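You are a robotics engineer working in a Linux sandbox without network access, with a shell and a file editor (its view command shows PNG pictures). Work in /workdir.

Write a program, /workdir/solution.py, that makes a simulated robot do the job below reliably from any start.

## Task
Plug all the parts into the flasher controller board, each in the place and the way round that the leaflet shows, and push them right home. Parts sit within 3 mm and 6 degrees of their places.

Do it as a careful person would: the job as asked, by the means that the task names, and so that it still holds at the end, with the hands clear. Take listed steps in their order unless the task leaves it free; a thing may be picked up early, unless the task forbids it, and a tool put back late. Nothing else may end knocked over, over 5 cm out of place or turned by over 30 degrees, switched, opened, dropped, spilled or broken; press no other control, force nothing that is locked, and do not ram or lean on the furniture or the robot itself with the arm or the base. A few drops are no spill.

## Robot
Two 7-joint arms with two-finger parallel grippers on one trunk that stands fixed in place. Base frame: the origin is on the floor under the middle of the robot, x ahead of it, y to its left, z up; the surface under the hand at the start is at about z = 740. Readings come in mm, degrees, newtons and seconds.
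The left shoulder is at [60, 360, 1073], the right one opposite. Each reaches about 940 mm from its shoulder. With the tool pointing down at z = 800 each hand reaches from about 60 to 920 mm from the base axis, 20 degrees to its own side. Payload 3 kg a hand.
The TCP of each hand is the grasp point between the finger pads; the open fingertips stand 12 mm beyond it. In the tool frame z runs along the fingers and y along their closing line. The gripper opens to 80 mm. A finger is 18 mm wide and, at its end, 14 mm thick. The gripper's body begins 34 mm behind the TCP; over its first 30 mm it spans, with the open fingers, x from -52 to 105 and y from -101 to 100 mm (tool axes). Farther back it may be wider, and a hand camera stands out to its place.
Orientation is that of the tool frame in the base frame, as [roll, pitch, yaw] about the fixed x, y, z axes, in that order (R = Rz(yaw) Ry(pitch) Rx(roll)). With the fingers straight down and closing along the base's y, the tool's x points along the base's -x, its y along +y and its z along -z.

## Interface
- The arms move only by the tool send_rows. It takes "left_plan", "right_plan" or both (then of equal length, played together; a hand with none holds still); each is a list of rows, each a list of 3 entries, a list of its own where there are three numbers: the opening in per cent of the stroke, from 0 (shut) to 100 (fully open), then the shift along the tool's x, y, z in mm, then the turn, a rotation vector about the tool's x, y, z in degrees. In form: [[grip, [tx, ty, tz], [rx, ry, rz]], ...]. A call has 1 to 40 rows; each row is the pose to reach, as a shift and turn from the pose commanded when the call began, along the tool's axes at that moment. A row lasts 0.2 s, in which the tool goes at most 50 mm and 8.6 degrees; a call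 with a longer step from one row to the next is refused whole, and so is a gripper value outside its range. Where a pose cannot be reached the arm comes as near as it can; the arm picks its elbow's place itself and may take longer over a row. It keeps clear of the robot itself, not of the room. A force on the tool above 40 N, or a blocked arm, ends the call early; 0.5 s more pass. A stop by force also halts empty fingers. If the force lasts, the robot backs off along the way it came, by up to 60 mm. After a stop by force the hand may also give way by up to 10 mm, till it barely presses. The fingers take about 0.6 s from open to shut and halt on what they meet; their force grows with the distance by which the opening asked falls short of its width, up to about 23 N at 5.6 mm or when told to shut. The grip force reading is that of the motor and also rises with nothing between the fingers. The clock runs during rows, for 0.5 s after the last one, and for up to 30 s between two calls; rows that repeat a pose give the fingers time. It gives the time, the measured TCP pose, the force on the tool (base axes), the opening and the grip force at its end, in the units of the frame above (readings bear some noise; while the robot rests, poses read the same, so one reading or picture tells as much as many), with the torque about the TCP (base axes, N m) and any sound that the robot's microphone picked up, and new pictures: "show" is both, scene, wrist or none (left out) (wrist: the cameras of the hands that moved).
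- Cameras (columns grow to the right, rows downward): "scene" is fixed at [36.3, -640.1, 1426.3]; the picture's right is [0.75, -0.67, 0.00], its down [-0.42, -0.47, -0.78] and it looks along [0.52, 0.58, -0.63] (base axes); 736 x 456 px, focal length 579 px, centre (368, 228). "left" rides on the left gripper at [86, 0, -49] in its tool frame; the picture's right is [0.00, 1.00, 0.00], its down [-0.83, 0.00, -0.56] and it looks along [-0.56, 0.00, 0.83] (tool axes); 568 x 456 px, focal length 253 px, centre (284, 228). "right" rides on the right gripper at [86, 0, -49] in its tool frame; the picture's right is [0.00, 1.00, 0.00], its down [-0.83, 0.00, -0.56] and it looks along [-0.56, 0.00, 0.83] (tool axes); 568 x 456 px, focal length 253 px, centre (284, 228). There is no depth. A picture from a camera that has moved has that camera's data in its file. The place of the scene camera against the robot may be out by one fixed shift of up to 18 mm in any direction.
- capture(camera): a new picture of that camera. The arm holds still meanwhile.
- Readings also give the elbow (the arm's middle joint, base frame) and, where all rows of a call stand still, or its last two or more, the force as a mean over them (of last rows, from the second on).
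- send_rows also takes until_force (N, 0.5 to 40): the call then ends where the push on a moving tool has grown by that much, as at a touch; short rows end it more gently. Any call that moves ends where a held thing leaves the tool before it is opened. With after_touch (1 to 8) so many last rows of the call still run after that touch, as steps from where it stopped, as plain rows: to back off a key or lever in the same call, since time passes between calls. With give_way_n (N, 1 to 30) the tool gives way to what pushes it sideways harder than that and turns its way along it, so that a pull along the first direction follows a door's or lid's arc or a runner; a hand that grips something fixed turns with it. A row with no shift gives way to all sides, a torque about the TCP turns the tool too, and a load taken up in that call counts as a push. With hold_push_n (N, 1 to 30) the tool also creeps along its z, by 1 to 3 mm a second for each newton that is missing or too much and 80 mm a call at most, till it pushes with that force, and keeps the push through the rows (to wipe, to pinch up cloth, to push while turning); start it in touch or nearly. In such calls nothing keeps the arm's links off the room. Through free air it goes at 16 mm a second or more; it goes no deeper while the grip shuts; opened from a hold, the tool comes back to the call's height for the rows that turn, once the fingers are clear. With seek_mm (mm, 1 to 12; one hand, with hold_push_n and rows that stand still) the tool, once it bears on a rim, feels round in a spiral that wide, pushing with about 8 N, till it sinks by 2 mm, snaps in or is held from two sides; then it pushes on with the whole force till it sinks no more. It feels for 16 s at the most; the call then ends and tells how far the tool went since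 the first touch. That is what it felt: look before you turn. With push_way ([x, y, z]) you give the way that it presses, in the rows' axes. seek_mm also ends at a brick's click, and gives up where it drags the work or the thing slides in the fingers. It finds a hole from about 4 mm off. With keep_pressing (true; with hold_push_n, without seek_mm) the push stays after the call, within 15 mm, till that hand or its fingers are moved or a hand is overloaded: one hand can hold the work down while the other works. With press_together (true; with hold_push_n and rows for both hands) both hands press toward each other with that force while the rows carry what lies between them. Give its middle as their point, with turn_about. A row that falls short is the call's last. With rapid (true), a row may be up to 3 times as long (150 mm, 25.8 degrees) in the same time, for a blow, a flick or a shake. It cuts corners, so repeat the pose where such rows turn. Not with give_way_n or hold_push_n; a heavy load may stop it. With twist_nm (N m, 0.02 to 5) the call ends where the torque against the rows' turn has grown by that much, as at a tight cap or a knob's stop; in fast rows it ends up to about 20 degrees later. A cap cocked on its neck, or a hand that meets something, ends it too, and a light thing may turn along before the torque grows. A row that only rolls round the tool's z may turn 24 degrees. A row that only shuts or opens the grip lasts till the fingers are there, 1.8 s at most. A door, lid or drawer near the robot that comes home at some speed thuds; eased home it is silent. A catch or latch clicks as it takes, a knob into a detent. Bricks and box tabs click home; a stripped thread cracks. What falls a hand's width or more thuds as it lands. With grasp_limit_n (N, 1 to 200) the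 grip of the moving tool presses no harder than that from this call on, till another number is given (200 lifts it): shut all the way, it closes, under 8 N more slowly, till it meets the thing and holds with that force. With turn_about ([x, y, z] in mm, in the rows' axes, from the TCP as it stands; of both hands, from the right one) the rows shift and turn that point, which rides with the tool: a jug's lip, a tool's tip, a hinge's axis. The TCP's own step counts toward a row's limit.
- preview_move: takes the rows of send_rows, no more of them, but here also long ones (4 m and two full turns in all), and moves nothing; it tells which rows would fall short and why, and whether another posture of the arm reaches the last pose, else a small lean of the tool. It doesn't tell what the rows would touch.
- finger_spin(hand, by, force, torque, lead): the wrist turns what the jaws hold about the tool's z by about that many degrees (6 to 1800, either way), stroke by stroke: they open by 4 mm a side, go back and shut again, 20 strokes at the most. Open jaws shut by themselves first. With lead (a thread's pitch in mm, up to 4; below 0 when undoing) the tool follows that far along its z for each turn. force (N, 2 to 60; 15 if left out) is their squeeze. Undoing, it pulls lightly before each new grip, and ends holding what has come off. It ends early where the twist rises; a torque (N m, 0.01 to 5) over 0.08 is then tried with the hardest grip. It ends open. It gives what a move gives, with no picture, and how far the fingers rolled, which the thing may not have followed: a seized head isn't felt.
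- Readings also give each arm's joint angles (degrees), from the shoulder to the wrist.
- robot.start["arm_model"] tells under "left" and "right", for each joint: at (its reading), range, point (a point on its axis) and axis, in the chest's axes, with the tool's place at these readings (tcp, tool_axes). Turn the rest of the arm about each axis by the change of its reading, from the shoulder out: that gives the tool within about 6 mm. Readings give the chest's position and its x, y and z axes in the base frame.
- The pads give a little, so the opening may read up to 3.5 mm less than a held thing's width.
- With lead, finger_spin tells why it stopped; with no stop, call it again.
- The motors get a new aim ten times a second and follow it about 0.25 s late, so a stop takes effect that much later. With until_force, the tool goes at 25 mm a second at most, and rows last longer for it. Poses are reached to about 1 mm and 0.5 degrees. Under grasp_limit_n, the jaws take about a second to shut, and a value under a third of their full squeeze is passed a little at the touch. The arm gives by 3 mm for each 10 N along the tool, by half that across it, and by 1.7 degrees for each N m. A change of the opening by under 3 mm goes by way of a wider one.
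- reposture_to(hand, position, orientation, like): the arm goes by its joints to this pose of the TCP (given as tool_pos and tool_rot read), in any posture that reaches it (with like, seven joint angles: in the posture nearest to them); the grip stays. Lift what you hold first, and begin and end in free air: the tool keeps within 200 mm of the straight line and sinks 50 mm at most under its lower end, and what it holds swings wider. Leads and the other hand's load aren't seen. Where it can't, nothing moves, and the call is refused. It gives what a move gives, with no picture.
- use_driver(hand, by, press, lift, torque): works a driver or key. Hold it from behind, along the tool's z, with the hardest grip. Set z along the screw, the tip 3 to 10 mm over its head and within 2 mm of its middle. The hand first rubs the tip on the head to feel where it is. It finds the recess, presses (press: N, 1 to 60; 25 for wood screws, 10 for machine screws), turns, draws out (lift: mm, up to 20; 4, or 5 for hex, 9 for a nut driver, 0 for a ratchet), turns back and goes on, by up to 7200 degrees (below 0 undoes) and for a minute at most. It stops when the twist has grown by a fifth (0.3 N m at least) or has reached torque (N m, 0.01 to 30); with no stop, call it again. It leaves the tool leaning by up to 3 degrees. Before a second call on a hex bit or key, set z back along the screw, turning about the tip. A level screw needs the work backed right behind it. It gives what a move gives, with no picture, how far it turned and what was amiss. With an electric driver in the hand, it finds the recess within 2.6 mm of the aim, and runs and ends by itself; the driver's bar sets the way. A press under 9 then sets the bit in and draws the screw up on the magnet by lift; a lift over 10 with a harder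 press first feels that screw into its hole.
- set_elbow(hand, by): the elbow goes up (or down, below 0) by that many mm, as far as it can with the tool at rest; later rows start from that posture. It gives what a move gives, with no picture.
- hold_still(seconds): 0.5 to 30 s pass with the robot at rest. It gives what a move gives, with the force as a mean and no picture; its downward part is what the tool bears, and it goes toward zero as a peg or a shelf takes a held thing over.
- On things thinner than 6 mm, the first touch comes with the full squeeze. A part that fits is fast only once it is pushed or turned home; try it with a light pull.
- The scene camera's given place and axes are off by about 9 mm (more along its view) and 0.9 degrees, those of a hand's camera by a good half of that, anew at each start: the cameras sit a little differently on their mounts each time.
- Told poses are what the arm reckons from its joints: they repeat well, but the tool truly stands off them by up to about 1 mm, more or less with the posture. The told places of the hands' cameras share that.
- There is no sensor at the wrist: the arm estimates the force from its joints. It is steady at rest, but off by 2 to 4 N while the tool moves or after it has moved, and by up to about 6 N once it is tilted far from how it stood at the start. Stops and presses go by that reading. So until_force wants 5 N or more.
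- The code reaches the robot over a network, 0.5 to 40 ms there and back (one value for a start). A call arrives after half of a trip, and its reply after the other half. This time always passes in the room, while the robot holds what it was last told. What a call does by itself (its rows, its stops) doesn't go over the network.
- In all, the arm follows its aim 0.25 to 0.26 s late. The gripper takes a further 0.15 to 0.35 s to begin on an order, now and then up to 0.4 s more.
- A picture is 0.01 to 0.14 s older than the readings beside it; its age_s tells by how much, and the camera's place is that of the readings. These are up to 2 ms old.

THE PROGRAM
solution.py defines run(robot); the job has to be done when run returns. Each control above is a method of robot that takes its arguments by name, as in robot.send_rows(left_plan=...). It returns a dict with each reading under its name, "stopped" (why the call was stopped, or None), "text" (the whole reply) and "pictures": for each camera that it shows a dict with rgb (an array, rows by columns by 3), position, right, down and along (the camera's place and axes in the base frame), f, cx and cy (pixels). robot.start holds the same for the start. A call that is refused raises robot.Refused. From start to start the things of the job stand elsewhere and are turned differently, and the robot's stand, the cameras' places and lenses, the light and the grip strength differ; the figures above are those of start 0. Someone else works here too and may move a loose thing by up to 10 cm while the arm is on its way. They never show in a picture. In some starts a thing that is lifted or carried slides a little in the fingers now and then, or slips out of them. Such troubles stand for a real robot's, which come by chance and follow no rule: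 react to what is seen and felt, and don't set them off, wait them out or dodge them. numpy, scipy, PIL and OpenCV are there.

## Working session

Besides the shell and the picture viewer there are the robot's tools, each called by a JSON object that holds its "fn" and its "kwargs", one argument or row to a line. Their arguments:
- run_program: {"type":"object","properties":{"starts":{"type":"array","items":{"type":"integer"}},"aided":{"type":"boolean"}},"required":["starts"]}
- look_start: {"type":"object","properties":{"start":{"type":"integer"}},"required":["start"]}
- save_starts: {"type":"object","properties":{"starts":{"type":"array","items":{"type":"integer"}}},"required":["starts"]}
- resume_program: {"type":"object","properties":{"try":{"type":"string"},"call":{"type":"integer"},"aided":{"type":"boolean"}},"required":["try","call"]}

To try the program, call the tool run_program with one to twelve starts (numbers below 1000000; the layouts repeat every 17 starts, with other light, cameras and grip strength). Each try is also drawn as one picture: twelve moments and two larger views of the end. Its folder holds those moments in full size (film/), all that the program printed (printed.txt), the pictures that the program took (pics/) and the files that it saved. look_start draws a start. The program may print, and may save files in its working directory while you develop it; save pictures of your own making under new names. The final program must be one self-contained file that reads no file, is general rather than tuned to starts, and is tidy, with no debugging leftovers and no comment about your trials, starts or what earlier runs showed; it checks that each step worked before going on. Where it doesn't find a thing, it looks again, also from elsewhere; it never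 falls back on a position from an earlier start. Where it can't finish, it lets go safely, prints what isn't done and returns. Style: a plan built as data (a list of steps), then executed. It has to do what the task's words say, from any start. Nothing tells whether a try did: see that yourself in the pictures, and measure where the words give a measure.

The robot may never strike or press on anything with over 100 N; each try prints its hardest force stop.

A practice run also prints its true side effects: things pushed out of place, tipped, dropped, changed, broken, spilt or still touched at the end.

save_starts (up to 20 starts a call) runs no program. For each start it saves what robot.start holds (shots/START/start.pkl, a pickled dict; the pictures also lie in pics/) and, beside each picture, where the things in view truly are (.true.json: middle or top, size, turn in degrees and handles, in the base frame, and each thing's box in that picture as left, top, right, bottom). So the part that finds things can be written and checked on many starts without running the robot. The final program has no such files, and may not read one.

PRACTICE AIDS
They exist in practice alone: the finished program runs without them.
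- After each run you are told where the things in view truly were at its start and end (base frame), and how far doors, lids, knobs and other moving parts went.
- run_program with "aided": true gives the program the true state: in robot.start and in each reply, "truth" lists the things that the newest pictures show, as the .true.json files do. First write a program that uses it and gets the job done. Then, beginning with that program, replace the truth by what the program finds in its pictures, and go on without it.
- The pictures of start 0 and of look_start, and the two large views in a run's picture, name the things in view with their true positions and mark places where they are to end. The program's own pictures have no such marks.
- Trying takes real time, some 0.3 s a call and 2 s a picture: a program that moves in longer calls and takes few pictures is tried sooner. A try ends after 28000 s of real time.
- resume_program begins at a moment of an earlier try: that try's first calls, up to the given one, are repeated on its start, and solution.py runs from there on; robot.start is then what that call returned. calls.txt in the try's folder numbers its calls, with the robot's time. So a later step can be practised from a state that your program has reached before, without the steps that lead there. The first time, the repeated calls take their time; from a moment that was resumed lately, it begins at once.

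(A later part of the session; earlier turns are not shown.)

```bash
cd /workdir && cat src/d_vision.py src/e_scene.py
```

```text
# ----------------------------------------------------------------------------------------------
# Pictures, and fitting models to them
# ----------------------------------------------------------------------------------------------

def colour_features(rgb):
    """Two axes of hue and saturation, and the logarithm of brightness."""
    red, green, blue = np.moveaxis(np.asarray(rgb, np.float32), -1, 0)
    level = (red + green + blue) / 3 + 20
    return np.stack([(red - green) / level, (red + green - 2 * blue) / (1.73 * level), np.log(level)], -1)


def colour_classes():
    """Each material's mean features, and a matrix that turns an offset from them into deviations."""
    means = colour_features([colour[:3] for colour in PALETTE.values()])
    scales = []
    for (name, (*_, shade)), mean in zip(PALETTE.items(), means):
        saturation, hue = math.hypot(*mean[:2]), bearing(mean)
        least = {"bench": 0.025, "shadow": 0.035, "black": 0.07, "unknown": 0.5}.get(name, 0.04)
        sigmas = least + 0.16 * saturation, least + 0.03 * saturation, shade
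        scales.append(rotation_by(Z * hue) / sigmas)
    return means, np.array(scales, np.float32)


CLASS_MEANS, CLASS_SCALES = colour_classes()


def likelihoods(features):
    """How likely features are for each material, along a new last axis."""
    flat = features.reshape(-1, 3)
    result = np.empty((len(flat), len(PALETTE)), np.float32)
    for number, (mean, scale) in enumerate(zip(CLASS_MEANS, CLASS_SCALES)):
        offset = (flat - mean) @ scale
        result[:, number] = np.linalg.det(scale) / (1 + np.einsum("ij,ij->i", offset, offset) / 7) ** 5
    return result.reshape(*features.shape[:-1], len(PALETTE))


def hand_shape(opening):
    """What the hand hides from its own camera, in the tool's axes and a little too large."""
    half = opening / 2 - 1
    solids = [block(66, 210, (-130, -33), "unknown")]
    for side in (-1, 1):
        tip = itertools.product((-10.5, 10.5), (side * half, side * (half + 17)), (-9, 13.5))
        root = [(x, side * (half + out), z) for x in (-12.5, 12.5)
                for out, z in ((4, -7), (18, -3), (31, -22), (31, -34), (4, -34))]
        solids += [Solid(list(tip), "unknown"), Solid(root, "unknown")]
    return Model(solids, 100.0)


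def pads(opening):
    """The dark finger pads, in the tool's axes."""
    outline = [(side * x, z) for side in (-1, 1) for x, z in ((9, -5.8), (9, 7), (7.6, 10), (4.6, 11.5))]
    return Model([Solid([(x, side * (opening / 2 + y), z) for x, z in outline for y in (0.4, 9.1)], "black")
                  for side in (-1, 1)])


class Picture:
    """A picture from a hand's camera. The camera has a mount (its pose on the tool) and a tint."""

    def __init__(self, shot, camera, tool, opening):
        self.raw, self.camera, self.tool = shot["rgb"], camera, tool
        self.focal, self.middle = shot["f"], np.array([shot["cx"], shot["cy"]]) - 0.5
        self.size = np.array(self.raw.shape[1::-1])
        self.opening, self.hand = opening, [Thing(hand_shape(opening), tool)]
        coarse = np.stack(np.meshgrid(*(np.arange(0, side + 4, 4) for side in self.size)), -1)
        hidden = cast(self.hand, self.eye, self.rays(coarse.reshape(-1, 2)))[1] >= 0
        self.clear = (~hidden).reshape(coarse.shape[:2]).astype(np.float32)
        self.develop()

    def develop(self):
        """Takes out the camera's tint and the unevenness of the light."""
        self.colours = self.raw.astype(np.float32) / self.camera.tint
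        self.colours *= 140 / self.bench_level()[..., None]
        self.features = colour_features(cv2.GaussianBlur(self.colours, (0, 0), 0.5))

    @property
    def pose(self):
        return self.tool @ self.camera.mount

    @property
    def eye(self):
        return self.pose[:3, 3]

    def taken_from(self, tool):
        """The same picture with the tool put at another pose, for things that ride with the tool."""
        moved = copy.copy(self)
        moved.tool, moved.hand = tool, [Thing(part.model, tool) for part in self.hand]
        return moved

    def bench_level(self):
        """How bright the bench is, or would be, around each pixel."""
        small = cv2.resize(self.colours, None, fx=0.25, fy=0.25, interpolation=cv2.INTER_AREA)
        features, level = colour_features(small), small.mean(2)
        plain = (np.hypot(features[..., 0], features[..., 1]) < 0.035) & (level > 55)
        on_board = cv2.morphologyEx(np.uint8(features[..., 0] < -0.25), cv2.MORPH_CLOSE, np.ones((19, 19)))
        plain &= (self.clear[:len(level), :level.shape[1]] > 0) & (on_board == 0)
        usual = np.median(level[plain]) if plain.sum() > 50 else 140.0
        weight = (plain & (level > 0.5 * usual) & (level < 1.5 * usual)).astype(np.float32)
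        weight = cv2.erode(weight, np.ones((2, 2)))
        local = (cv2.GaussianBlur(level * weight, (0, 0), 6) + 0.05 * usual) / (
            cv2.GaussianBlur(weight, (0, 0), 6) + 0.05)
        return cv2.resize(local.astype(np.float32), tuple(self.size))

    def project(self, points):
        local = apply(inverse(self.pose), points)
        return self.middle + self.focal * local[..., :2] / np.maximum(local[..., 2:], 1)

    def rays(self, pixels):
        flat = (np.asarray(pixels, float) - self.middle) / self.focal
        return unit(np.concatenate([flat, np.ones_like(flat[..., :1])], -1)) @ self.pose[:3, :3].T

    def on_level(self, pixels, height):
        """Where the rays of pixels come down to a height."""
        rays = self.rays(pixels)
        return self.eye + rays * (height - self.eye[2]) / np.minimum(rays[..., 2:], -1e-3)

    def inside(self, pixels, margin=0):
        return np.all((pixels >= margin) & (pixels <= self.size - 1 - margin), axis=-1)

    def scale(self, point):
        """Pixels to a mm at a point."""
        return self.focal / max(apply(inverse(self.pose), point)[2], 1)

    def obliquity(self, point):
        """How much a ball at a point is drawn out in the picture."""
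        return 1 / max(unit(point - self.eye) @ self.pose[:3, 2], 0.5)

    def coarse_shares(self):
        return self.shares(np.stack(np.meshgrid(*(np.arange(0.5, side, 2) for side in self.size)), -1))

    def shares(self, pixels):
        """How the belief about each pixel is shared among the materials."""
        likely = likelihoods(sample(self.features, pixels))
        return likely / likely.sum(-1, keepdims=True)


def sample(image, pixels):
    """An image's values between its pixels, for an array of places."""
    flat = np.asarray(pixels, np.float32).reshape(-1, 2)
    padded = np.pad(flat, ((0, 256 - len(flat) % 256), (0, 0))).reshape(-1, 256, 2)
    values = cv2.remap(image, padded, None, cv2.INTER_LINEAR, borderMode=cv2.BORDER_REPLICATE)
    return values.reshape(-1, *image.shape[2:])[:len(flat)].reshape(*np.shape(pixels)[:-1], *image.shape[2:])


@dataclass
class Edges:
    """Points on the edges that a model shows in a picture, and the way across each in the picture."""
    points: np.ndarray
    pixels: np.ndarray
    across: np.ndarray
    weight: np.ndarray
    inner: np.ndarray
    outer: np.ndarray


def visible_edges(picture, thing, others):
    table = thing.model.edge_points
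    eye = apply(inverse(thing.pose), picture.eye)
    sight = unit(table[:, :3] - eye)
    first, second = dot(table[:, 6:9], sight) < 0, dot(table[:, 9:12], sight) < 0
    crease = first & second & (dot(table[:, 6:9], table[:, 9:12]) < 0.6)
    keep = ((first != second) | crease) & picture.inside(picture.project(apply(thing.pose, table[:, :3])), 6)
    table, sight, crease = table[keep], sight[keep], crease[keep]
    along, corner = table[:, 3:6], table[:, 6:9] + table[:, 9:12]
    outward = unit(np.cross(along, sight))
    outward *= np.where(dot(outward, corner) < 0, -1, 1)[:, None]
    points = table[:, :3] + table[:, 13:14] * (np.where(crease[:, None], unit(corner), outward) - corner)
    world, ahead, aside = (apply(thing.pose, points + way) for way in (0, 0.1 * along, 0.1 * outward))
    pixels = picture.project(world)
    tangent = picture.project(ahead) - pixels
    across = unit(tangent)[:, ::-1] * (1, -1)
    across *= np.sign(dot(across, picture.project(aside) - pixels))[:, None]

    rays = picture.rays(np.concatenate([pixels - 1.6 * across, pixels + 1.6 * across]))
    depth, material, normal = cast([*others, *picture.hand, thing], picture.eye, rays)
    own_depth, met, _ = thing.model.cast(eye, rays[:len(pixels)] @ thing.pose[:3, :3])
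    (inner_depth, outer_depth), (inner, outer) = depth.reshape(2, -1), material.reshape(2, -1)
    reach = np.linalg.norm(world - picture.eye, axis=1)
    slack = 1 + 4 * reach / picture.focal
    differ = (inner != outer) | (dot(*normal.reshape(2, -1, 3)) < 0.6)
    good = ((met == table[:, 14]) & (inner_depth > own_depth - 0.01) & (outer_depth > reach - slack) & differ
            & (outer != MATERIAL["unknown"]))
    weight = np.minimum(table[:, 12] * np.linalg.norm(tangent, axis=1) / 0.25, 1)
    weight *= np.where(inner == outer, 0.35, 1)
    return Edges(*(values[good] for values in (points, pixels, across, weight, inner, outer)))


def find_edges(picture, edges, reach):
    """How far across each edge the picture shows it, in pixels, and how clearly (0 to 1)."""
    steps = np.arange(-reach - 2, reach + 2.1, 0.5)
    line = edges.pixels[:, None] + steps[:, None] * edges.across[:, None]
    side = edges.across[:, None, ::-1] * (1, -1)
    profile = sum(sample(picture.colours, line + k * side) for k in (-0.8, 0, 0.8)) / 3
    slope = np.linalg.norm(profile[:, 5:-1] - profile[:, 1:-5], axis=2)
    level = (profile[:, 5:-1] + profile[:, 1:-5]).mean(2)[:, 1:-1] / 2
    before, here, after = slope[:, :-2], slope[:, 1:-1], slope[:, 2:]
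    rows = np.arange(len(line))
    likely = likelihoods(colour_features(profile))
    share = np.sqrt(likely[rows, :, edges.inner] / likely.max(2))
    proper = share[:, :-8] * np.where((edges.inner == edges.outer)[:, None], 1, 1 - 0.6 * share[:, 8:])
    contrast = here / (here + 10 + 0.15 * level) * (0.3 + 0.7 * proper)
    merit = np.where((here > before) & (here >= after), contrast, 0) * np.exp(-0.7 * (steps[4:-4] / reach) ** 2)
    best = rows, merit.argmax(1)
    bend = np.minimum(before[best] - 2 * here[best] + after[best], -1e-6)
    fraction = np.clip((before[best] - after[best]) / (2 * bend), -0.5, 0.5)
    return steps[4:-4][best[1]] + 0.5 * fraction, np.where(merit[best] > 0, contrast[best], 0)


def edge_slopes(picture, where, edges):
    """By how many pixels each edge moves across for a step of the model."""
    to_camera = inverse(picture.pose) @ where
    local = apply(to_camera, edges.points)
    pull = np.c_[edges.across, -dot(edges.across, local[:, :2]) / local[:, 2]] * picture.focal / local[:, 2:]
    pull = pull @ to_camera[:3, :3]
    return np.c_[pull, np.radians(np.cross(edges.points, pull))]


SWELL = 0.4


def fit(guess, pictures, others, reaches=(5, 3, 2, 1.5)):
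    """The thing, moved within its doubt to where its edges lie on those of the pictures.

    A seventh unknown takes up by how many pixels blur makes its outline swell or shrink.
    """
    thing, known = guess, block_diag(np.linalg.inv(guess.doubt), SWELL ** -2)
    for reach in reaches:
        slopes, offsets, weights = [np.zeros((0, 7))], [[]], [[]]
        for picture in pictures:
            edges = visible_edges(picture, thing, others)
            if len(edges.points):
                offset, clarity = find_edges(picture, edges, reach)
                slopes.append(np.c_[edge_slopes(picture, thing.pose, edges), edges.inner != edges.outer])
                offsets.append(offset)
                weights.append(edges.weight * clarity * 3)
        slopes, offsets, weights = np.vstack(slopes), np.concatenate(offsets), np.concatenate(weights)
        pull_back, step = known[:, :6] @ step_between(guess.pose, thing.pose), np.zeros(7)
        for width in reach * np.array([1, 0.6, 0.4, 0.3, 0.3]):
            weighted = slopes.T * (weights / (1 + ((offsets - slopes @ step) / width) ** 2))
            doubt = np.linalg.inv(weighted @ slopes + known)
            step = doubt @ (weighted @ offsets - pull_back)
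        thing = Thing(guess.model, nudged(thing.pose, step[:6]), doubt[:6, :6])
    return thing


def edge_support(thing, pictures, others):
    """How clearly the pictures show the thing's edges where they should be (0 to 1)."""
    found, total = 0.0, 3.0
    for picture in pictures:
        edges = visible_edges(picture, thing, others)
        if len(edges.points):
            offset, clarity = find_edges(picture, edges, 1.5)
            found += edges.weight @ (clarity * np.exp(-0.5 * (offset / 0.7) ** 2))
            total += edges.weight.sum()
    return found / total


# ----------------------------------------------------------------------------------------------
# Finding the big things, and calibrating the cameras on the board
# ----------------------------------------------------------------------------------------------

BENCH_ABOUT = 740.0
MAP_STEP = 3.0
MAP_GRID = np.stack(np.meshgrid(np.arange(150, 1150, MAP_STEP), np.arange(-750, 750, MAP_STEP)), -1)


def seen_at(picture, points):
    """The pixels of points, and which of them the picture shows past its own hand."""
    pixels = picture.project(points)
    return pixels, picture.inside(pixels) & (sample(picture.clear, pixels / 4) > 0.99)


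def map_of(pictures, materials, height):
    """From above: how surely each place at a height shows these materials (-1 to 1; 0 if unseen)."""
    points = np.dstack([MAP_GRID, np.full(MAP_GRID.shape[:2], height)])
    total, count = np.zeros((2, *MAP_GRID.shape[:2]), np.float32)
    for picture in pictures:
        pixels, seen = seen_at(picture, points)
        total[seen] += 2 * picture.shares(pixels[seen])[:, [MATERIAL[name] for name in materials]].sum(1) - 1
        count += seen
    return total / np.maximum(count, 1)


def best_place(shown, model, materials, window, yaws):
    """How well (-1 to 1), and where at best, a window about a model's origin matches a map."""
    span = int(math.hypot(*window) / MAP_STEP)
    steps = np.arange(-span, span + 1) * MAP_STEP
    grid = np.stack(np.meshgrid(steps, steps, [1000.0]), -1).reshape(-1, 3)
    met = model.cast(grid, np.tile(-Z, (len(grid), 1)))[1]
    within = np.all(np.abs(grid[:, :2]) <= window, axis=1)
    marked = np.isin(model.materials[met], [MATERIAL[name] for name in materials])
    wanted, unwanted = within & marked, within & ~marked
    pattern = np.float32(wanted / wanted.sum() - unwanted / unwanted.sum()).reshape(len(steps), -1) / 2
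    best = (-1.0, None)
    for yaw in yaws:
        kernel = cv2.warpAffine(pattern, cv2.getRotationMatrix2D((span, span), -float(yaw), 1), pattern.shape)
        _, score, _, (column, row) = cv2.minMaxLoc(cv2.filter2D(shown, -1, kernel, borderType=cv2.BORDER_CONSTANT))
        if score > best[0]:
            best = (score, shift(*MAP_GRID[row, column], 0) @ turn(Z, yaw))
    return best


def find_board(picture, yaws=range(0, 360, 4)):
    """The board as one picture shows it, or None."""
    height, greens = BENCH_ABOUT + BOARD_HEIGHT, ("laminate", "green")
    score, flat = best_place(map_of([picture], greens, height + 4), BOARD, greens, (128, 76), yaws)
    if score < 0.25:
        return None
    start, around = shift(0, 0, height) @ flat, [Thing(BENCH, shift(0, 0, height - 60))]
    guess = Thing(BOARD, start, doubt_of(start, (10, 10, 15, 1, 1, 4)))
    board = fit(guess, [picture], around, (12, 9, 7, 5, 4, 3, 2, 1.5))
    return board if edge_support(board, [picture], around) > 0.25 else None


def tint_of(picture, board):
    """The camera's colour cast, from the bare bench before and behind the board."""
    points = [(x, side * y, -BOARD_HEIGHT) for x in range(-150, 150, 6) for y in range(100, 150, 6)
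              for side in (-1, 1)]
    pixels, seen = seen_at(picture, apply(board.pose, points))
    colours = sample(cv2.blur(picture.raw, (5, 5)), pixels[seen]) + 1.0
    return np.median(colours / colours.mean(1, keepdims=True), axis=0).astype(np.float32)


TOOL_DOUBT = np.array([0.4, 0.4, 0.4, 0.06, 0.06, 0.06])


def centre_on_pads(camera, pictures):
    """Shifts a camera's mount so that the open fingers lie where its pictures show them."""
    riding = [picture.taken_from(np.eye(4)) for picture in pictures if picture.camera is camera]
    for picture in riding:
        picture.hand = []
    guess = Thing(pads(riding[0].opening), np.eye(4), doubt_of(np.eye(4), (3, 3, 3, 0.01, 0.01, 0.01)))
    found = fit(guess, riding, [], (9, 6, 4, 2, 1.5))
    if edge_support(found, riding, []) > 0.25:
        camera.mount = shift(-found.pose[:3, 3]) @ camera.mount
        camera.pad_point = apply(inverse(camera.mount), np.zeros(3))


def calibrate(sightings):
    """Sets the cameras' mounts so that their sightings of the board agree, and gives the board's pose.

    A sighting is a picture, the board's pose in that camera's axes, and the doubt of that pose.
    """
    cameras = list({picture.camera: None for picture, *_ in sightings})
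    mounts, first = [camera.mount for camera in cameras], sightings[0][0].pose @ sightings[0][1]
    scales = [np.linalg.inv(np.linalg.cholesky(4 * doubt + doubt_of(first, TOOL_DOUBT, picture.tool)))
              for picture, _, doubt in sightings]

    def settle(steps):
        for camera, mount, step in zip(cameras, mounts, steps.reshape(-1, 6)[1:]):
            camera.mount = nudged(mount, step)
        return nudged(first, steps[:6])

    def misfit(steps):
        board = settle(steps)
        errors = [scale @ step_between(picture.pose @ local, board)
                  for (picture, local, _), scale in zip(sightings, scales)]
        errors += [step_between(camera.told, camera.mount) / (10, 10, 10, 2, 2, 2) for camera in cameras]
        errors += [apply(camera.mount, camera.pad_point) / 0.1 for camera in cameras if camera.pad_point is not None]
        return np.concatenate([*errors, board[2, :2] / 0.0005, [(board[2, 3] - BENCH_ABOUT - BOARD_HEIGHT) / 2]])

    return settle(least_squares(misfit, np.zeros(6 + 6 * len(cameras)), loss="soft_l1", f_scale=2).x)


ON_BENCH = np.array([8, 8, 0.01, 0.01, 0.01, 4])


def find_fittings(pictures, board, bench):
    """The parts holders, the leaflet and the tape, as far as the pictures show them."""
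    level, found = bench.pose[2, 3], []
    facing = bearing(board.pose[:3, 0])

    for model, materials, height, window, yaws, count in (
            (HOLDER, ["pink"], HOLDER_HEIGHT, (60, 80), np.arange(0, 180, 4), 2),
            (LEAFLET, ["white", "cream", "metal"], 0, (240, 30), facing + np.arange(-30, 31, 1.5), 1),
            (TAPE, ["tape", "yellow"], 0, (16, 200), facing + np.arange(-10, 11), 1)):
        shown = map_of(pictures, materials, level + height)
        for _ in range(count):
            score, flat = best_place(shown, model, materials, window, yaws)
            if score > 0.35:
                start = shift(0, 0, level) @ flat
                guess = Thing(model, start, doubt_of(start, ON_BENCH))
                found.append(fit(guess, pictures, [bench, board, *found], (7, 4, 2)))
                shown[np.linalg.norm(MAP_GRID - flat[:2, 3], axis=2) < 85] = -1
    return found


CELL = 8.0
CELLS = np.stack(np.meshgrid(np.arange(150, 1200, CELL), np.arange(-850, 850, CELL)), -1)


def bare_bench(picture):
    """Which of a picture's coarse pixels show the bench, in light or shade, or the tape on it."""
    names = ("bench", "shadow", "tape")
    bare = picture.coarse_shares[..., [MATERIAL[name] for name in names]].sum(-1) > 0.5
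    return np.float32(cv2.morphologyEx(np.uint8(bare), cv2.MORPH_CLOSE, np.ones((3, 3))))


def map_clutter(pictures, bench, known):
    """Boxes round whatever else stands on the bench, and the cells where the bench is free.

    A place is empty if some picture shows the bench, or a known thing, through it.
    """
    level, heights = bench.pose[2, 3], np.array([0, 10, 25, 45, 70, 100, 135, 175])
    points = np.stack([np.dstack([CELLS, np.full(CELLS.shape[:2], level + height)]) for height in heights])
    views, empty = np.zeros((2, *points.shape[:3]))
    for picture in pictures:
        pixels = np.stack(np.meshgrid(*(np.arange(0.5, side, 2) for side in picture.size)), -1)
        covered = cast(known, picture.eye, picture.rays(pixels[::2, ::2].reshape(-1, 2)))[1] >= 0
        covered = cv2.dilate(np.float32(covered).reshape(pixels[::2, ::2].shape[:2]), np.ones((5, 5)))
        pixels, seen = seen_at(picture, points)
        seen &= picture.rays(pixels)[..., 2] < -0.35
        views += seen
        empty += seen & (np.maximum(sample(bare_bench(picture), pixels / 2), sample(covered, pixels / 4)) > 0.9)
    free = cv2.morphologyEx(np.uint8(empty[0] > 0.5 * views[0]), cv2.MORPH_OPEN, np.ones((5, 5)))
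    _, labels, stats, _ = cv2.connectedComponentsWithStats(free)
    outline = cv2.convexHull(cv2.findNonZero(np.uint8(labels == 1 + stats[1:, 4].argmax())))
    on_bench = cv2.erode(cv2.fillConvexPoly(np.zeros_like(free), outline, 1), np.ones((3, 3))) > 0
    layers = np.cumprod((empty == 0) & (views > 0) & on_bench, axis=0).sum(0)
    tops = np.where(layers > 1, np.r_[heights, 220][layers], 0)
    tops = tops[:len(tops) // 2 * 2, :tops.shape[1] // 2 * 2].reshape(len(tops) // 2, 2, -1, 2).max(axis=(1, 3))
    spans = [(*about(x, 2 * CELL), *about(y, 2 * CELL), level, level + tops[row, column])
             for row, column in np.argwhere(tops) for x, y in [CELLS[2 * row, 2 * column] + CELL / 2]]
    return Boxes.spanning(*spans), (free > 0) & on_bench
```

```bash
cd /workdir && cat src/f_parts.py src/g_arm.py
```

```text
# ----------------------------------------------------------------------------------------------
# Finding parts
# ----------------------------------------------------------------------------------------------

@dataclass(eq=False)
class Part(Thing):
    """merit: how well it explains its pictures. lead: by how much it beats itself turned round."""
    kind: Kind = None
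    merit: float = 0.0
    lead: float = 0.0

    def at(self, where, doubt=None):
        return replace(self, pose=where, doubt=self.doubt if doubt is None else doubt)


def height_under(things, places):
    """The height of the topmost surface at each place."""
    depth = np.full(len(places), np.inf)
    eyes = np.c_[np.asarray(places)[:, :2], np.full(len(places), 2000.0)]
    for thing in things:
        back = inverse(thing.pose)
        depth = np.minimum(depth, thing.model.cast(apply(back, eyes), np.tile(-back[:3, 2], (len(eyes), 1)))[0])
    return 2000 - depth


def gains(picture, pixels, others):
    """For each pixel and material, how much better (-1 to 1) it explains the pixel than the other things do.

    Also gives how far each pixel's ray is free; that is 0 where the picture shows nothing.
    """
    depth, expected, _ = cast([*others, *picture.hand], picture.eye, picture.rays(pixels))
    likely = likelihoods(sample(picture.features, pixels))
    likely[:, MATERIAL["black"]] += 0.5 * likely[:, MATERIAL["grey"]]
    usual = likely[np.arange(len(pixels)), expected]
    usual += np.where(expected == MATERIAL["bench"], 0.3 * likely[:, MATERIAL["shadow"]], 0)
    floor = likely[:, MATERIAL["unknown"], None]
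    hidden = (expected == MATERIAL["unknown"]) | ~picture.inside(pixels)
    return (likely - usual[:, None]) / (likely + usual[:, None] + floor), np.where(hidden, 0, depth)


def window_about(picture, point, radius, cells):
    steps = np.linspace(-1, 1, cells) * radius * picture.scale(point) * picture.obliquity(point)
    return picture.project(point) + np.stack(np.meshgrid(steps, steps), -1)


def agreement(part, pictures, others):
    """How well (up to 1) the part explains its pixels, less for its colour spilling over its outline."""
    score, area, body = 0.0, 60.0, MATERIAL[part.kind.colour]
    for picture in pictures:
        pixels = window_about(picture, part.centre, part.model.radius + 5, 44).reshape(-1, 2)
        gain, free = gains(picture, pixels, others)
        depth, material, _ = cast([part], picture.eye, picture.rays(pixels))
        shown, covered = depth < free + 1, np.uint8(material >= 0).reshape(44, 44)
        rim = (cv2.dilate(covered, np.ones((9, 9))) > cv2.dilate(covered, np.ones((3, 3)))).ravel() & (free > 0)
        score += np.maximum(gain[shown, material[shown]], gain[shown, body]).sum() - gain[rim, body].clip(0).sum()
        area += shown.sum()
    return score / area


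def marks_shown(part, pictures, others):
    """The evidence, up to 1 a picture and mark, for or against screws, stripe or chip being where they should."""
    evidence, body = 0.0, MATERIAL[part.kind.colour]
    for picture in pictures:
        window = window_about(picture, part.centre, part.model.radius, 64)
        pixels, seen = window.reshape(-1, 2), picture.inside(window.reshape(-1, 2))
        depth, material, normal = cast([part], picture.eye, picture.rays(pixels))
        seen &= depth < cast([*others, *picture.hand], picture.eye, picture.rays(pixels))[0]
        seen &= cv2.erode(np.uint8(seen).reshape(64, 64), np.ones((3, 3))).ravel() > 0
        features = sample(picture.features, pixels)
        for number in set(material[seen]) - {body, MATERIAL["brass"]}:
            marked = seen & (material == number)
            plain = seen & (material == body) & (normal @ unit(normal[marked].mean(0)) > 0.7)
            if plain.sum() > 10:
                way = CLASS_MEANS[number] - CLASS_MEANS[body]
                strength = (features[marked].mean(0) - np.median(features[plain], axis=0)) @ way / (way @ way)
                area = marked.sum() * np.sum((window[0, 1] - window[0, 0]) ** 2)
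                evidence += min(area / 40, 1) * np.clip(strength / 0.12 - 1, -1, 1)
    return evidence


def resting_poses(kind, rest, picture, pixel, others):
    """The poses in which a part could rest like that with its middle on a pixel's ray, each with its doubt."""
    level, around = others[0].pose[2, 3], np.array([(0, 0, 0), (7, 0, 0), (-7, 0, 0), (0, 7, 0), (0, -7, 0)])
    rise, result = apply(rest, kind.model.centre)[2], []
    span = 360 // max(len(kind.turns), 2) if abs(rest[2, 2]) > 0.99 else 360
    for support, tolerance in ((0, 1), (PLATE_HEIGHT, 1), (HOLDER_HEIGHT, 1), (BOARD_HEIGHT, 1), (BOARD_HEIGHT + 11, 4)):
        for sunk in {0, rest[2, 3] * (rest[2, 2] > 0.99 and support in (HOLDER_HEIGHT, BOARD_HEIGHT + 11))}:
            place = picture.on_level(pixel, level + support - sunk + rise) - rise * Z
            if np.abs(height_under(others, place + around) - level - support).min() < tolerance:
                doubt = (4, 4, 4, 12, 12, 12) if support > 20 else (4, 4, 0.3, 4, 4, 12) if sunk else (4, 4, 0.1, 0.5, 0.5, 12)
                result += [(shift(place) @ turn(Z, yaw) @ rest, doubt) for yaw in range(0, span, 15)]
    return result


def likely_poses(kind, picture, pixel, others):
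    """For each way of resting, the two poses that best explain the picture about a pixel, as parts."""
    cells, slack, chosen = 26, 8, []
    middle = picture.on_level(pixel, others[0].pose[2, 3] + 15)
    wide = window_about(picture, middle, 1.1 * kind.model.radius * (cells + 2 * slack) / cells, cells + 2 * slack)
    gain, free = gains(picture, wide.reshape(-1, 2), others)
    gain = np.where(free > np.linalg.norm(middle - picture.eye) - 45, gain[:, MATERIAL[kind.colour]] + 0.2, 0)
    shifted = np.lib.stride_tricks.sliding_window_view(gain.reshape(wide.shape[:2]), (cells, cells))
    rays = picture.rays(wide[slack:-slack, slack:-slack].reshape(-1, 2))
    for rest in kind.rests:
        poses = resting_poses(kind, rest, picture, pixel, others)
        if not poses:
            continue
        backs = np.array([inverse(where) for where, _ in poses])
        eyes = np.repeat(backs[:, :3, :3] @ picture.eye + backs[:, :3, 3], len(rays), axis=0)
        met = kind.model.cast(eyes, (rays @ backs[:, :3, :3].transpose(0, 2, 1)).reshape(-1, 3))[1]
        drawn = kind.model.materials[met].reshape(len(poses), -1) == MATERIAL[kind.colour]
        scores, first = drawn @ shifted.reshape(-1, cells * cells).T, len(chosen)
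        for number in np.argsort(-scores.max(1)):
            where, sigmas = poses[number]
            if len(chosen) < first + 2 and all(np.linalg.norm(step_between(where, part.pose)[3:]) > 35
                                               or abs(where[2, 3] - part.pose[2, 3]) > 4 for part in chosen[first:]):
                row, column = divmod(scores[number].argmax(), 2 * slack + 1)
                centre = apply(where, kind.model.centre)
                moved = picture.on_level(pixel + wide[row, column] - wide[slack, slack], centre[2])
                where = shift(moved - centre) @ where
                chosen.append(Part(kind.model, where, doubt_of(where, sigmas, shift(moved)), kind))
    return chosen


def best_views(part, pictures, others, count=3):
    """The pictures that show a part unhidden and largest."""
    rated, corners = [], apply(part.pose, part.model.corners)
    points = part.centre + np.array([(0, 0, 4), (9, 0, 4), (-9, 0, 4), (0, 9, 4), (0, -9, 4)])
    for picture in pictures:
        pixels, seen = seen_at(picture, points)
        if seen.sum() >= 3:
            seen &= cast(others, picture.eye, picture.rays(pixels))[0] > np.linalg.norm(part.centre - picture.eye) - 15
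            area = cv2.contourArea(cv2.convexHull(np.float32(picture.project(corners))))
            rated.append((seen.mean() ** 2 * area / picture.obliquity(part.centre) ** 2, picture))
    return [picture for rating, picture in sorted(rated, key=lambda pair: -pair[0])[:count] if rating > 30]


def oddness(part):
    """What counts against a way of resting that is seldom found: on its head, or on a narrow side."""
    return 0.08 if part.pose[2, 2] < -0.7 else 0.04 if abs(part.pose[2, 0]) > 0.7 > part.pose[2, 2] else 0.0


def rated(part, pictures, others):
    """The part with its merit; turned half round if its marks and outline speak for that."""
    half_turn = turn(Z, 180)
    rivals = [part]
    if len(part.kind.turns) == 1:
        rivals.append(part.at(part.pose @ half_turn, adjoint(half_turn) @ part.doubt @ adjoint(half_turn).T))
    marks = np.array([marks_shown(rival, pictures, others) for rival in rivals])
    outline = np.array([edge_support(rival, pictures, others) for rival in rivals])
    best = np.argmax(marks + 4 * outline)
    merit = 0.5 * agreement(rivals[best], pictures, others) + 0.75 * outline[best] - oddness(part)
    return replace(rivals[best], merit=merit + 0.12 * np.clip(marks[best] / len(pictures), -1, 1),
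                   lead=np.ptp(marks + 4 * outline) if len(rivals) > 1 else np.inf)


def fitted(guess, pictures, others):
    """The part fitted to pictures and rated."""
    reach = np.clip(3 * max(picture.scale(guess.centre) for picture in pictures), 3, 7)
    found = fit(guess, pictures, others, (reach, 0.6 * reach, 2, 1.5))
    return rated(guess.at(found.pose, found.doubt), pictures, others)


def patches(picture, colour, others):
    """Part-sized patches of a colour that the other things don't account for: worth, pixel and place."""
    pixels = np.stack(np.meshgrid(*(np.arange(0.5, side, 2) for side in picture.size)), -1)
    number, marked = MATERIAL[colour], np.zeros(pixels.shape[:2], np.uint8)
    possible = picture.coarse_shares[..., number] > 0.15
    gain, free = gains(picture, pixels[possible], others)
    marked[possible] = (gain[:, number] > 0.5) & (free > 0) & (free < 600)
    marked = cv2.morphologyEx(cv2.morphologyEx(marked, cv2.MORPH_OPEN, np.ones((2, 2)), anchor=(0, 0)),
                              cv2.MORPH_CLOSE, np.ones((3, 3)))
    _, _, stats, middles = cv2.connectedComponentsWithStats(marked)
    result = []
    for (*_, width, height, area), middle in zip(stats[1:], 2 * middles[1:] + 2.5):
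        place = picture.on_level(middle, others[0].pose[2, 3] + 15)
        to_mm = 2 / picture.scale(place)
        if 50 < area * to_mm ** 2 < 3500 and max(width, height) * to_mm < 110:
            result.append((area / picture.obliquity(place) ** 5, middle, place))
    return result


def best_part(guesses, pictures, others):
    """The guess that fits the pictures best, or None."""
    viewed = [(guess, best_views(guess, pictures, others)) for guess in guesses]
    ranked = sorted(((agreement(guess, views, others) - 2 * oddness(guess), guess, views)
                     for guess, views in viewed if views), key=lambda row: -row[0])
    rivals = [(fitted(guess, views, others), guess, views) for rating, guess, views in ranked[:5]
              if rating > max(ranked[0][0] - 0.35, 0.05)]
    best, guess, views = max(rivals, key=lambda rival: rival[0].merit, default=(None,) * 3)
    if best is None or best.merit < 0.3:
        return None
    doubt = adjoint(inverse(best.pose) @ guess.pose)
    return fitted(best.at(best.pose, doubt @ guess.doubt @ doubt.T), best_views(best, pictures, others, 4) or views, others)


def find_parts(kinds, pictures, others, wanted):
    """Parts of these kinds, best first, at places that wanted(place) accepts; others[0] is the bench."""
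    found = []
    for colour in dict.fromkeys(kind.colour for kind in kinds):
        known, tried = others + [part for part in found if part.merit > 0.55], []
        leads = [(picture, *patch) for picture in pictures for patch in patches(picture, colour, known)]
        for picture, _, pixel, place in sorted(leads, key=lambda lead: -lead[1]):
            sure = [part for part in found if part.merit > 0.55]
            explained = any(np.linalg.norm(np.cross(part.centre - picture.eye, picture.rays(pixel)))
                            < 0.8 * part.model.radius for part in sure if part.kind.colour == colour)
            if explained or not wanted(place) or sum(np.linalg.norm(place - old) < 15 for old in tried) > 1:
                continue
            tried.append(place)
            best = best_part([guess for kind in KINDS if kind.colour == colour
                              for guess in likely_poses(kind, picture, pixel, others + sure)], pictures, others + sure)
            if best and best.merit > 0.35:
                same = [part for part in found if np.linalg.norm(part.centre - best.centre) < 15]
                if all(part.merit < best.merit for part in same):
                    found = [part for part in found if part not in same] + [best]
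    return sorted((part for part in found if part.kind in kinds), key=lambda part: -part.merit)


BLADE_YAWS = np.arange(0, 180, 2.0)


def blade_evidence(buzzer, picture, others):
    """For each of the yaws, how well its blades account for the upright edges seen under a standing buzzer."""
    foot = buzzer.pose[:3, 3] - 4 * Z
    steps = np.arange(-10, 10.1, 0.2) * picture.scale(foot)
    pixels = picture.project(foot) + np.stack(np.meshgrid(steps, steps[10:-10:2]), -1)
    rays, blur = picture.rays(pixels.reshape(-1, 2)), 0.8 / (steps[1] - steps[0])
    free = cast([*others, *picture.hand], picture.eye, rays)[0] > np.linalg.norm(foot - picture.eye) - 9
    free &= ~np.isin(cast([buzzer], picture.eye, rays)[1], [MATERIAL["white"], MATERIAL["black"]])
    free = cv2.erode(np.uint8(free).reshape(pixels.shape[:2]), np.ones((5, 7))) > 0
    image = cv2.GaussianBlur(np.log(sample(picture.colours, pixels) + 8), (0, 0), blur / 2)
    slopes = np.array([np.gradient(np.roll(image, by, axis=1), axis=1)[free] for by in range(-2, 3)])
    evidence = np.zeros(len(BLADE_YAWS))
    for number, yaw in enumerate(BLADE_YAWS if free.sum() > 300 else []):
        back = inverse(shift(buzzer.pose[:3, 3]) @ turn(Z, yaw))
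        _, met, normal = buzzer.model.cast(apply(back, picture.eye), rays @ back[:3, :3].T)
        faces = [np.float32((met == solid) & (np.abs(normal[:, 0]) > least)).reshape(free.shape)
                 for solid in (2, 3) for least in (-1, 0.7)]
        faces = np.array([np.gradient(cv2.GaussianBlur(face, (0, 0), blur, sigmaY=blur / 2), axis=1)[free] for face in faces])
        shares = faces @ slopes
        explained = np.sum(shares * np.linalg.solve(faces @ faces.T + np.diag([0.01, 0.05] * 2), shares), axis=(1, 2))
        evidence[number] = -np.log(1 - explained.max() / np.sum(slopes[2] ** 2) * 0.9)
    return evidence


# ----------------------------------------------------------------------------------------------
# The arms
# ----------------------------------------------------------------------------------------------

class Trouble(Exception):
    """A step didn't work as planned."""


FULL_OPENING = 80.0
CAMERA_PLACE = (86, 0, -49)
PAD_OUTLINE = np.float32([(9, -6), (9, 7), (7.6, 10), (4.6, 11.6), (-4.6, 11.6), (-7.6, 10), (-9, 7), (-9, -6)])
HAND_BODY = (Boxes.spanning((-22, 22, -102, 102, -42, -34), (-32, 32, -102, 102, -126, -40),
                            (-52, -28, -16, 16, -86, -46), (-50, 50, -50, 50, -270, -126))
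             + Boxes.spanning((-26, 0, -15, 15, -26, 0), (-90, -26, -9, 9, -22, 2)).at(shift(99, 0, -49) @ turn(Y, -34)))
TRUNK = Boxes.spanning((-200, 150, -220, 220, 0, 1500))
LINK_RADIUS = 70.0


@functools.lru_cache(maxsize=None)
def finger_boxes(opening):
    slices = ((9, 0, 14, -7, 7.5), (7.6, 0, 14, 7, 10), (4.8, 0, 14, 9, 11.6), (10.5, 2, 21, -14, -3), (10.5, 2, 28, -34, -14))
    return Boxes.spanning(*((-x, x, *sorted((side * (opening / 2 + inner), side * (opening / 2 + outer))), low, high)
                            for x, inner, outer, low, high in slices for side in (-1, 1)))


def glide(start, end, swing=None, step=45.0, angle=8.0):
    """Poses from one to another, easing in and out; swing is the change of yaw, the short way if None."""
    swing = wrap(tool_yaw(end) - tool_yaw(start)) if swing is None else swing
    travel, rest = end[:3, 3] - start[:3, 3], rotation_vector(inverse(turn(Z, swing) @ start) @ end)
    count = math.ceil(max(np.linalg.norm(travel) / step, math.hypot(swing, np.linalg.norm(rest)) / angle) - 0.001)
    speeds = np.r_[0.5, np.ones(count - 1), 0.5] if count else []
    return [pose(rotation_by(Z * swing * share) @ start[:3, :3] @ rotation_by(rest * share), start[:3, 3] + travel * share)
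            for share in np.cumsum(speeds) / count]


def raised(tool, height):
    return shift(0, 0, height) @ tool


class Linkage:
    """An arm's joints, to tell ahead how it will follow a path."""

    def __init__(self, model, chest):
        self.rest, self.limits = np.array(model["at"]), np.array(model["range"])
        self.points, self.axes = apply(chest, model["point"]), unit(np.array(model["axis"]) @ chest[:3, :3].T)
        self.tool = chest @ pose(Rotation.from_matrix(np.transpose(model["tool_axes"])).as_matrix(), model["tcp"])

    def posed(self, joints):
        """The tool's pose, and a point on each joint's axis with that axis."""
        rotation, offset, points, axes = np.eye(3), np.zeros(3), np.empty((7, 3)), np.empty((7, 3))
        for k, (point, axis, angle) in enumerate(zip(self.points, self.axes, joints - self.rest)):
            points[k], axes[k] = rotation @ point + offset, rotation @ axis
            rotation = rotation @ rotation_by(axis * angle)
            offset = points[k] - rotation @ point
        return pose(rotation, offset) @ self.tool, points, axes

    def links(self, joints):
        """The middles of balls that cover the forearm and the wrist."""
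        points = self.posed(joints)[1]
        return np.linspace(points[3], points[4], 5)[2:]

    def follow(self, joints, path):
        """The joint angles along a path, or None where it is out of reach or would whip a joint round."""
        postures = []
        for target in path:
            before = joints
            for _ in range(3):
                tool, points, axes = self.posed(joints)
                miss = np.r_[(target[:3, 3] - tool[:3, 3]) / 1000, cv2.Rodrigues(target[:3, :3] @ tool[:3, :3].T)[0].ravel()]
                slopes = np.c_[np.cross(axes, tool[:3, 3] - points) / 1000, axes]
                joints = joints + np.degrees(slopes @ np.linalg.solve(slopes.T @ slopes + 1e-6 * np.eye(6), miss))
            spare = np.minimum(joints - self.limits[:, 0], self.limits[:, 1] - joints)
            if np.abs(miss).max() > 0.002 or np.abs(joints - before).max() > 24 or spare.min() < 4 or joints[3] < 26:
                return None
            postures.append(joints)
        return postures


@dataclass(eq=False)
class Camera:
    """A hand's camera: its told and its true pose on the tool, and its colour cast."""
    told: np.ndarray
    mount: np.ndarray
    tint: np.ndarray = 1.0
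    pad_point: np.ndarray = None


def told_pose(shot):
    axes = np.transpose([shot["right"], shot["down"], shot["along"]])
    return pose(Rotation.from_matrix(axes).as_matrix(), shot["position"])


class Arm:
    """One arm. reading is the robot's latest reply, which both arms share."""

    def __init__(self, robot, name, reading):
        self.robot, self.name, self.reading = robot, name, reading
        self.side = 1 if name == "left" else -1
        chest = pose(np.transpose(reading["chest axes"]), reading["chest position"])
        self.linkage = Linkage(robot.start["arm_model"][name], chest)
        self.camera = Camera(*[inverse(self.tool) @ told_pose(robot.start["pictures"][name])] * 2)
        self.opening, self.sounds = FULL_OPENING, ""
        self.parking = tool_pose((400, 560 * self.side, 1050))
        self.keep_out = Boxes.spanning((150, 520, *about(-560 * self.side, 260), 1020, 1700))

    @property
    def tool(self):
        rotation = Rotation.from_euler("xyz", self.reading[f"{self.name}_tool_rot"], degrees=True)
        return pose(rotation.as_matrix(), self.reading[f"{self.name}_tool_pos"])

    @property
    def joints(self):
        return np.array(self.reading[f"{self.name}_joint angles"])

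    @property
    def width(self):
        return self.reading[f"{self.name}_width"]

    def reaches(self, tool):
        """Whether the wrist would be within the arm's length; a first test only."""
        return np.linalg.norm(apply(tool, (0, 0, -207)) - self.linkage.points[0]) < 790

    def call(self, control, **arguments):
        """One call of the robot's. Gives why it stopped, or None."""
        try:
            reply = control(**arguments)
        except self.robot.Refused as refusal:
            raise Trouble(f"a move was refused: {refusal}") from refusal
        self.reading.update(reply)
        self.sounds += str(reply.get("heard", ""))
        return reply["stopped"]

    def send(self, poses, **options):
        """Takes the tool through poses in one call."""
        steps, grip = [step_between(self.tool, where).tolist() for where in poses], 100 * self.opening / FULL_OPENING
        return self.call(self.robot.send_rows, **{f"{self.name}_plan": [[grip, step[:3], step[3:]] for step in steps]}, **options)

    def raise_elbow(self):
        """Takes back the sideways drift of the elbow that builds up from move to move."""
        self.call(self.robot.set_elbow, hand=self.name, by=300)

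    def move(self, path):
        """Goes along a path in free air."""
        while path:
            turned = np.array([np.linalg.norm(step_between(self.tool, where)[3:]) for where in path[:40]])
            count = len(turned) if turned.max() < 165 else int(np.argmax(turned >= 165))
            stopped = self.send(path[:count])
            if stopped or distance(self.tool, path[count - 1]) > 6:
                raise Trouble(f"the {self.name} arm was held up: {stopped or 'out of reach'}")
            path = path[count:]

    def settle(self, target):
        """Goes to a pose close by, and corrects what the arm falls short of it."""
        for _ in range(3):
            miss = np.abs(step_between(self.tool, target))
            if miss[:3].max() < 0.25 and miss[3:].max() < 0.25:
                return
            self.move(glide(self.tool, target, step=20, angle=5))

    def feel(self, target, force, slowly=4.0):
        """Goes down to a pose, the last stretch slowly. Tells whether it met that force on the way."""
        before = raised(target, min(slowly, self.tool[2, 3] - target[2, 3]))
        path = glide(self.tool, before, step=5, angle=2) + glide(before, target, step=1.2)
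        return self.send(path[:40], until_force=force) is not None

    def grip(self, opening):
        self.opening = float(np.clip(opening, 0, FULL_OPENING))
        self.send([self.tool] * 2)

    def picture(self):
        shot = self.robot.capture(camera=self.name)["pictures"][self.name]
        return Picture(shot, self.camera, told_pose(shot) @ inverse(self.camera.told), self.width)
```

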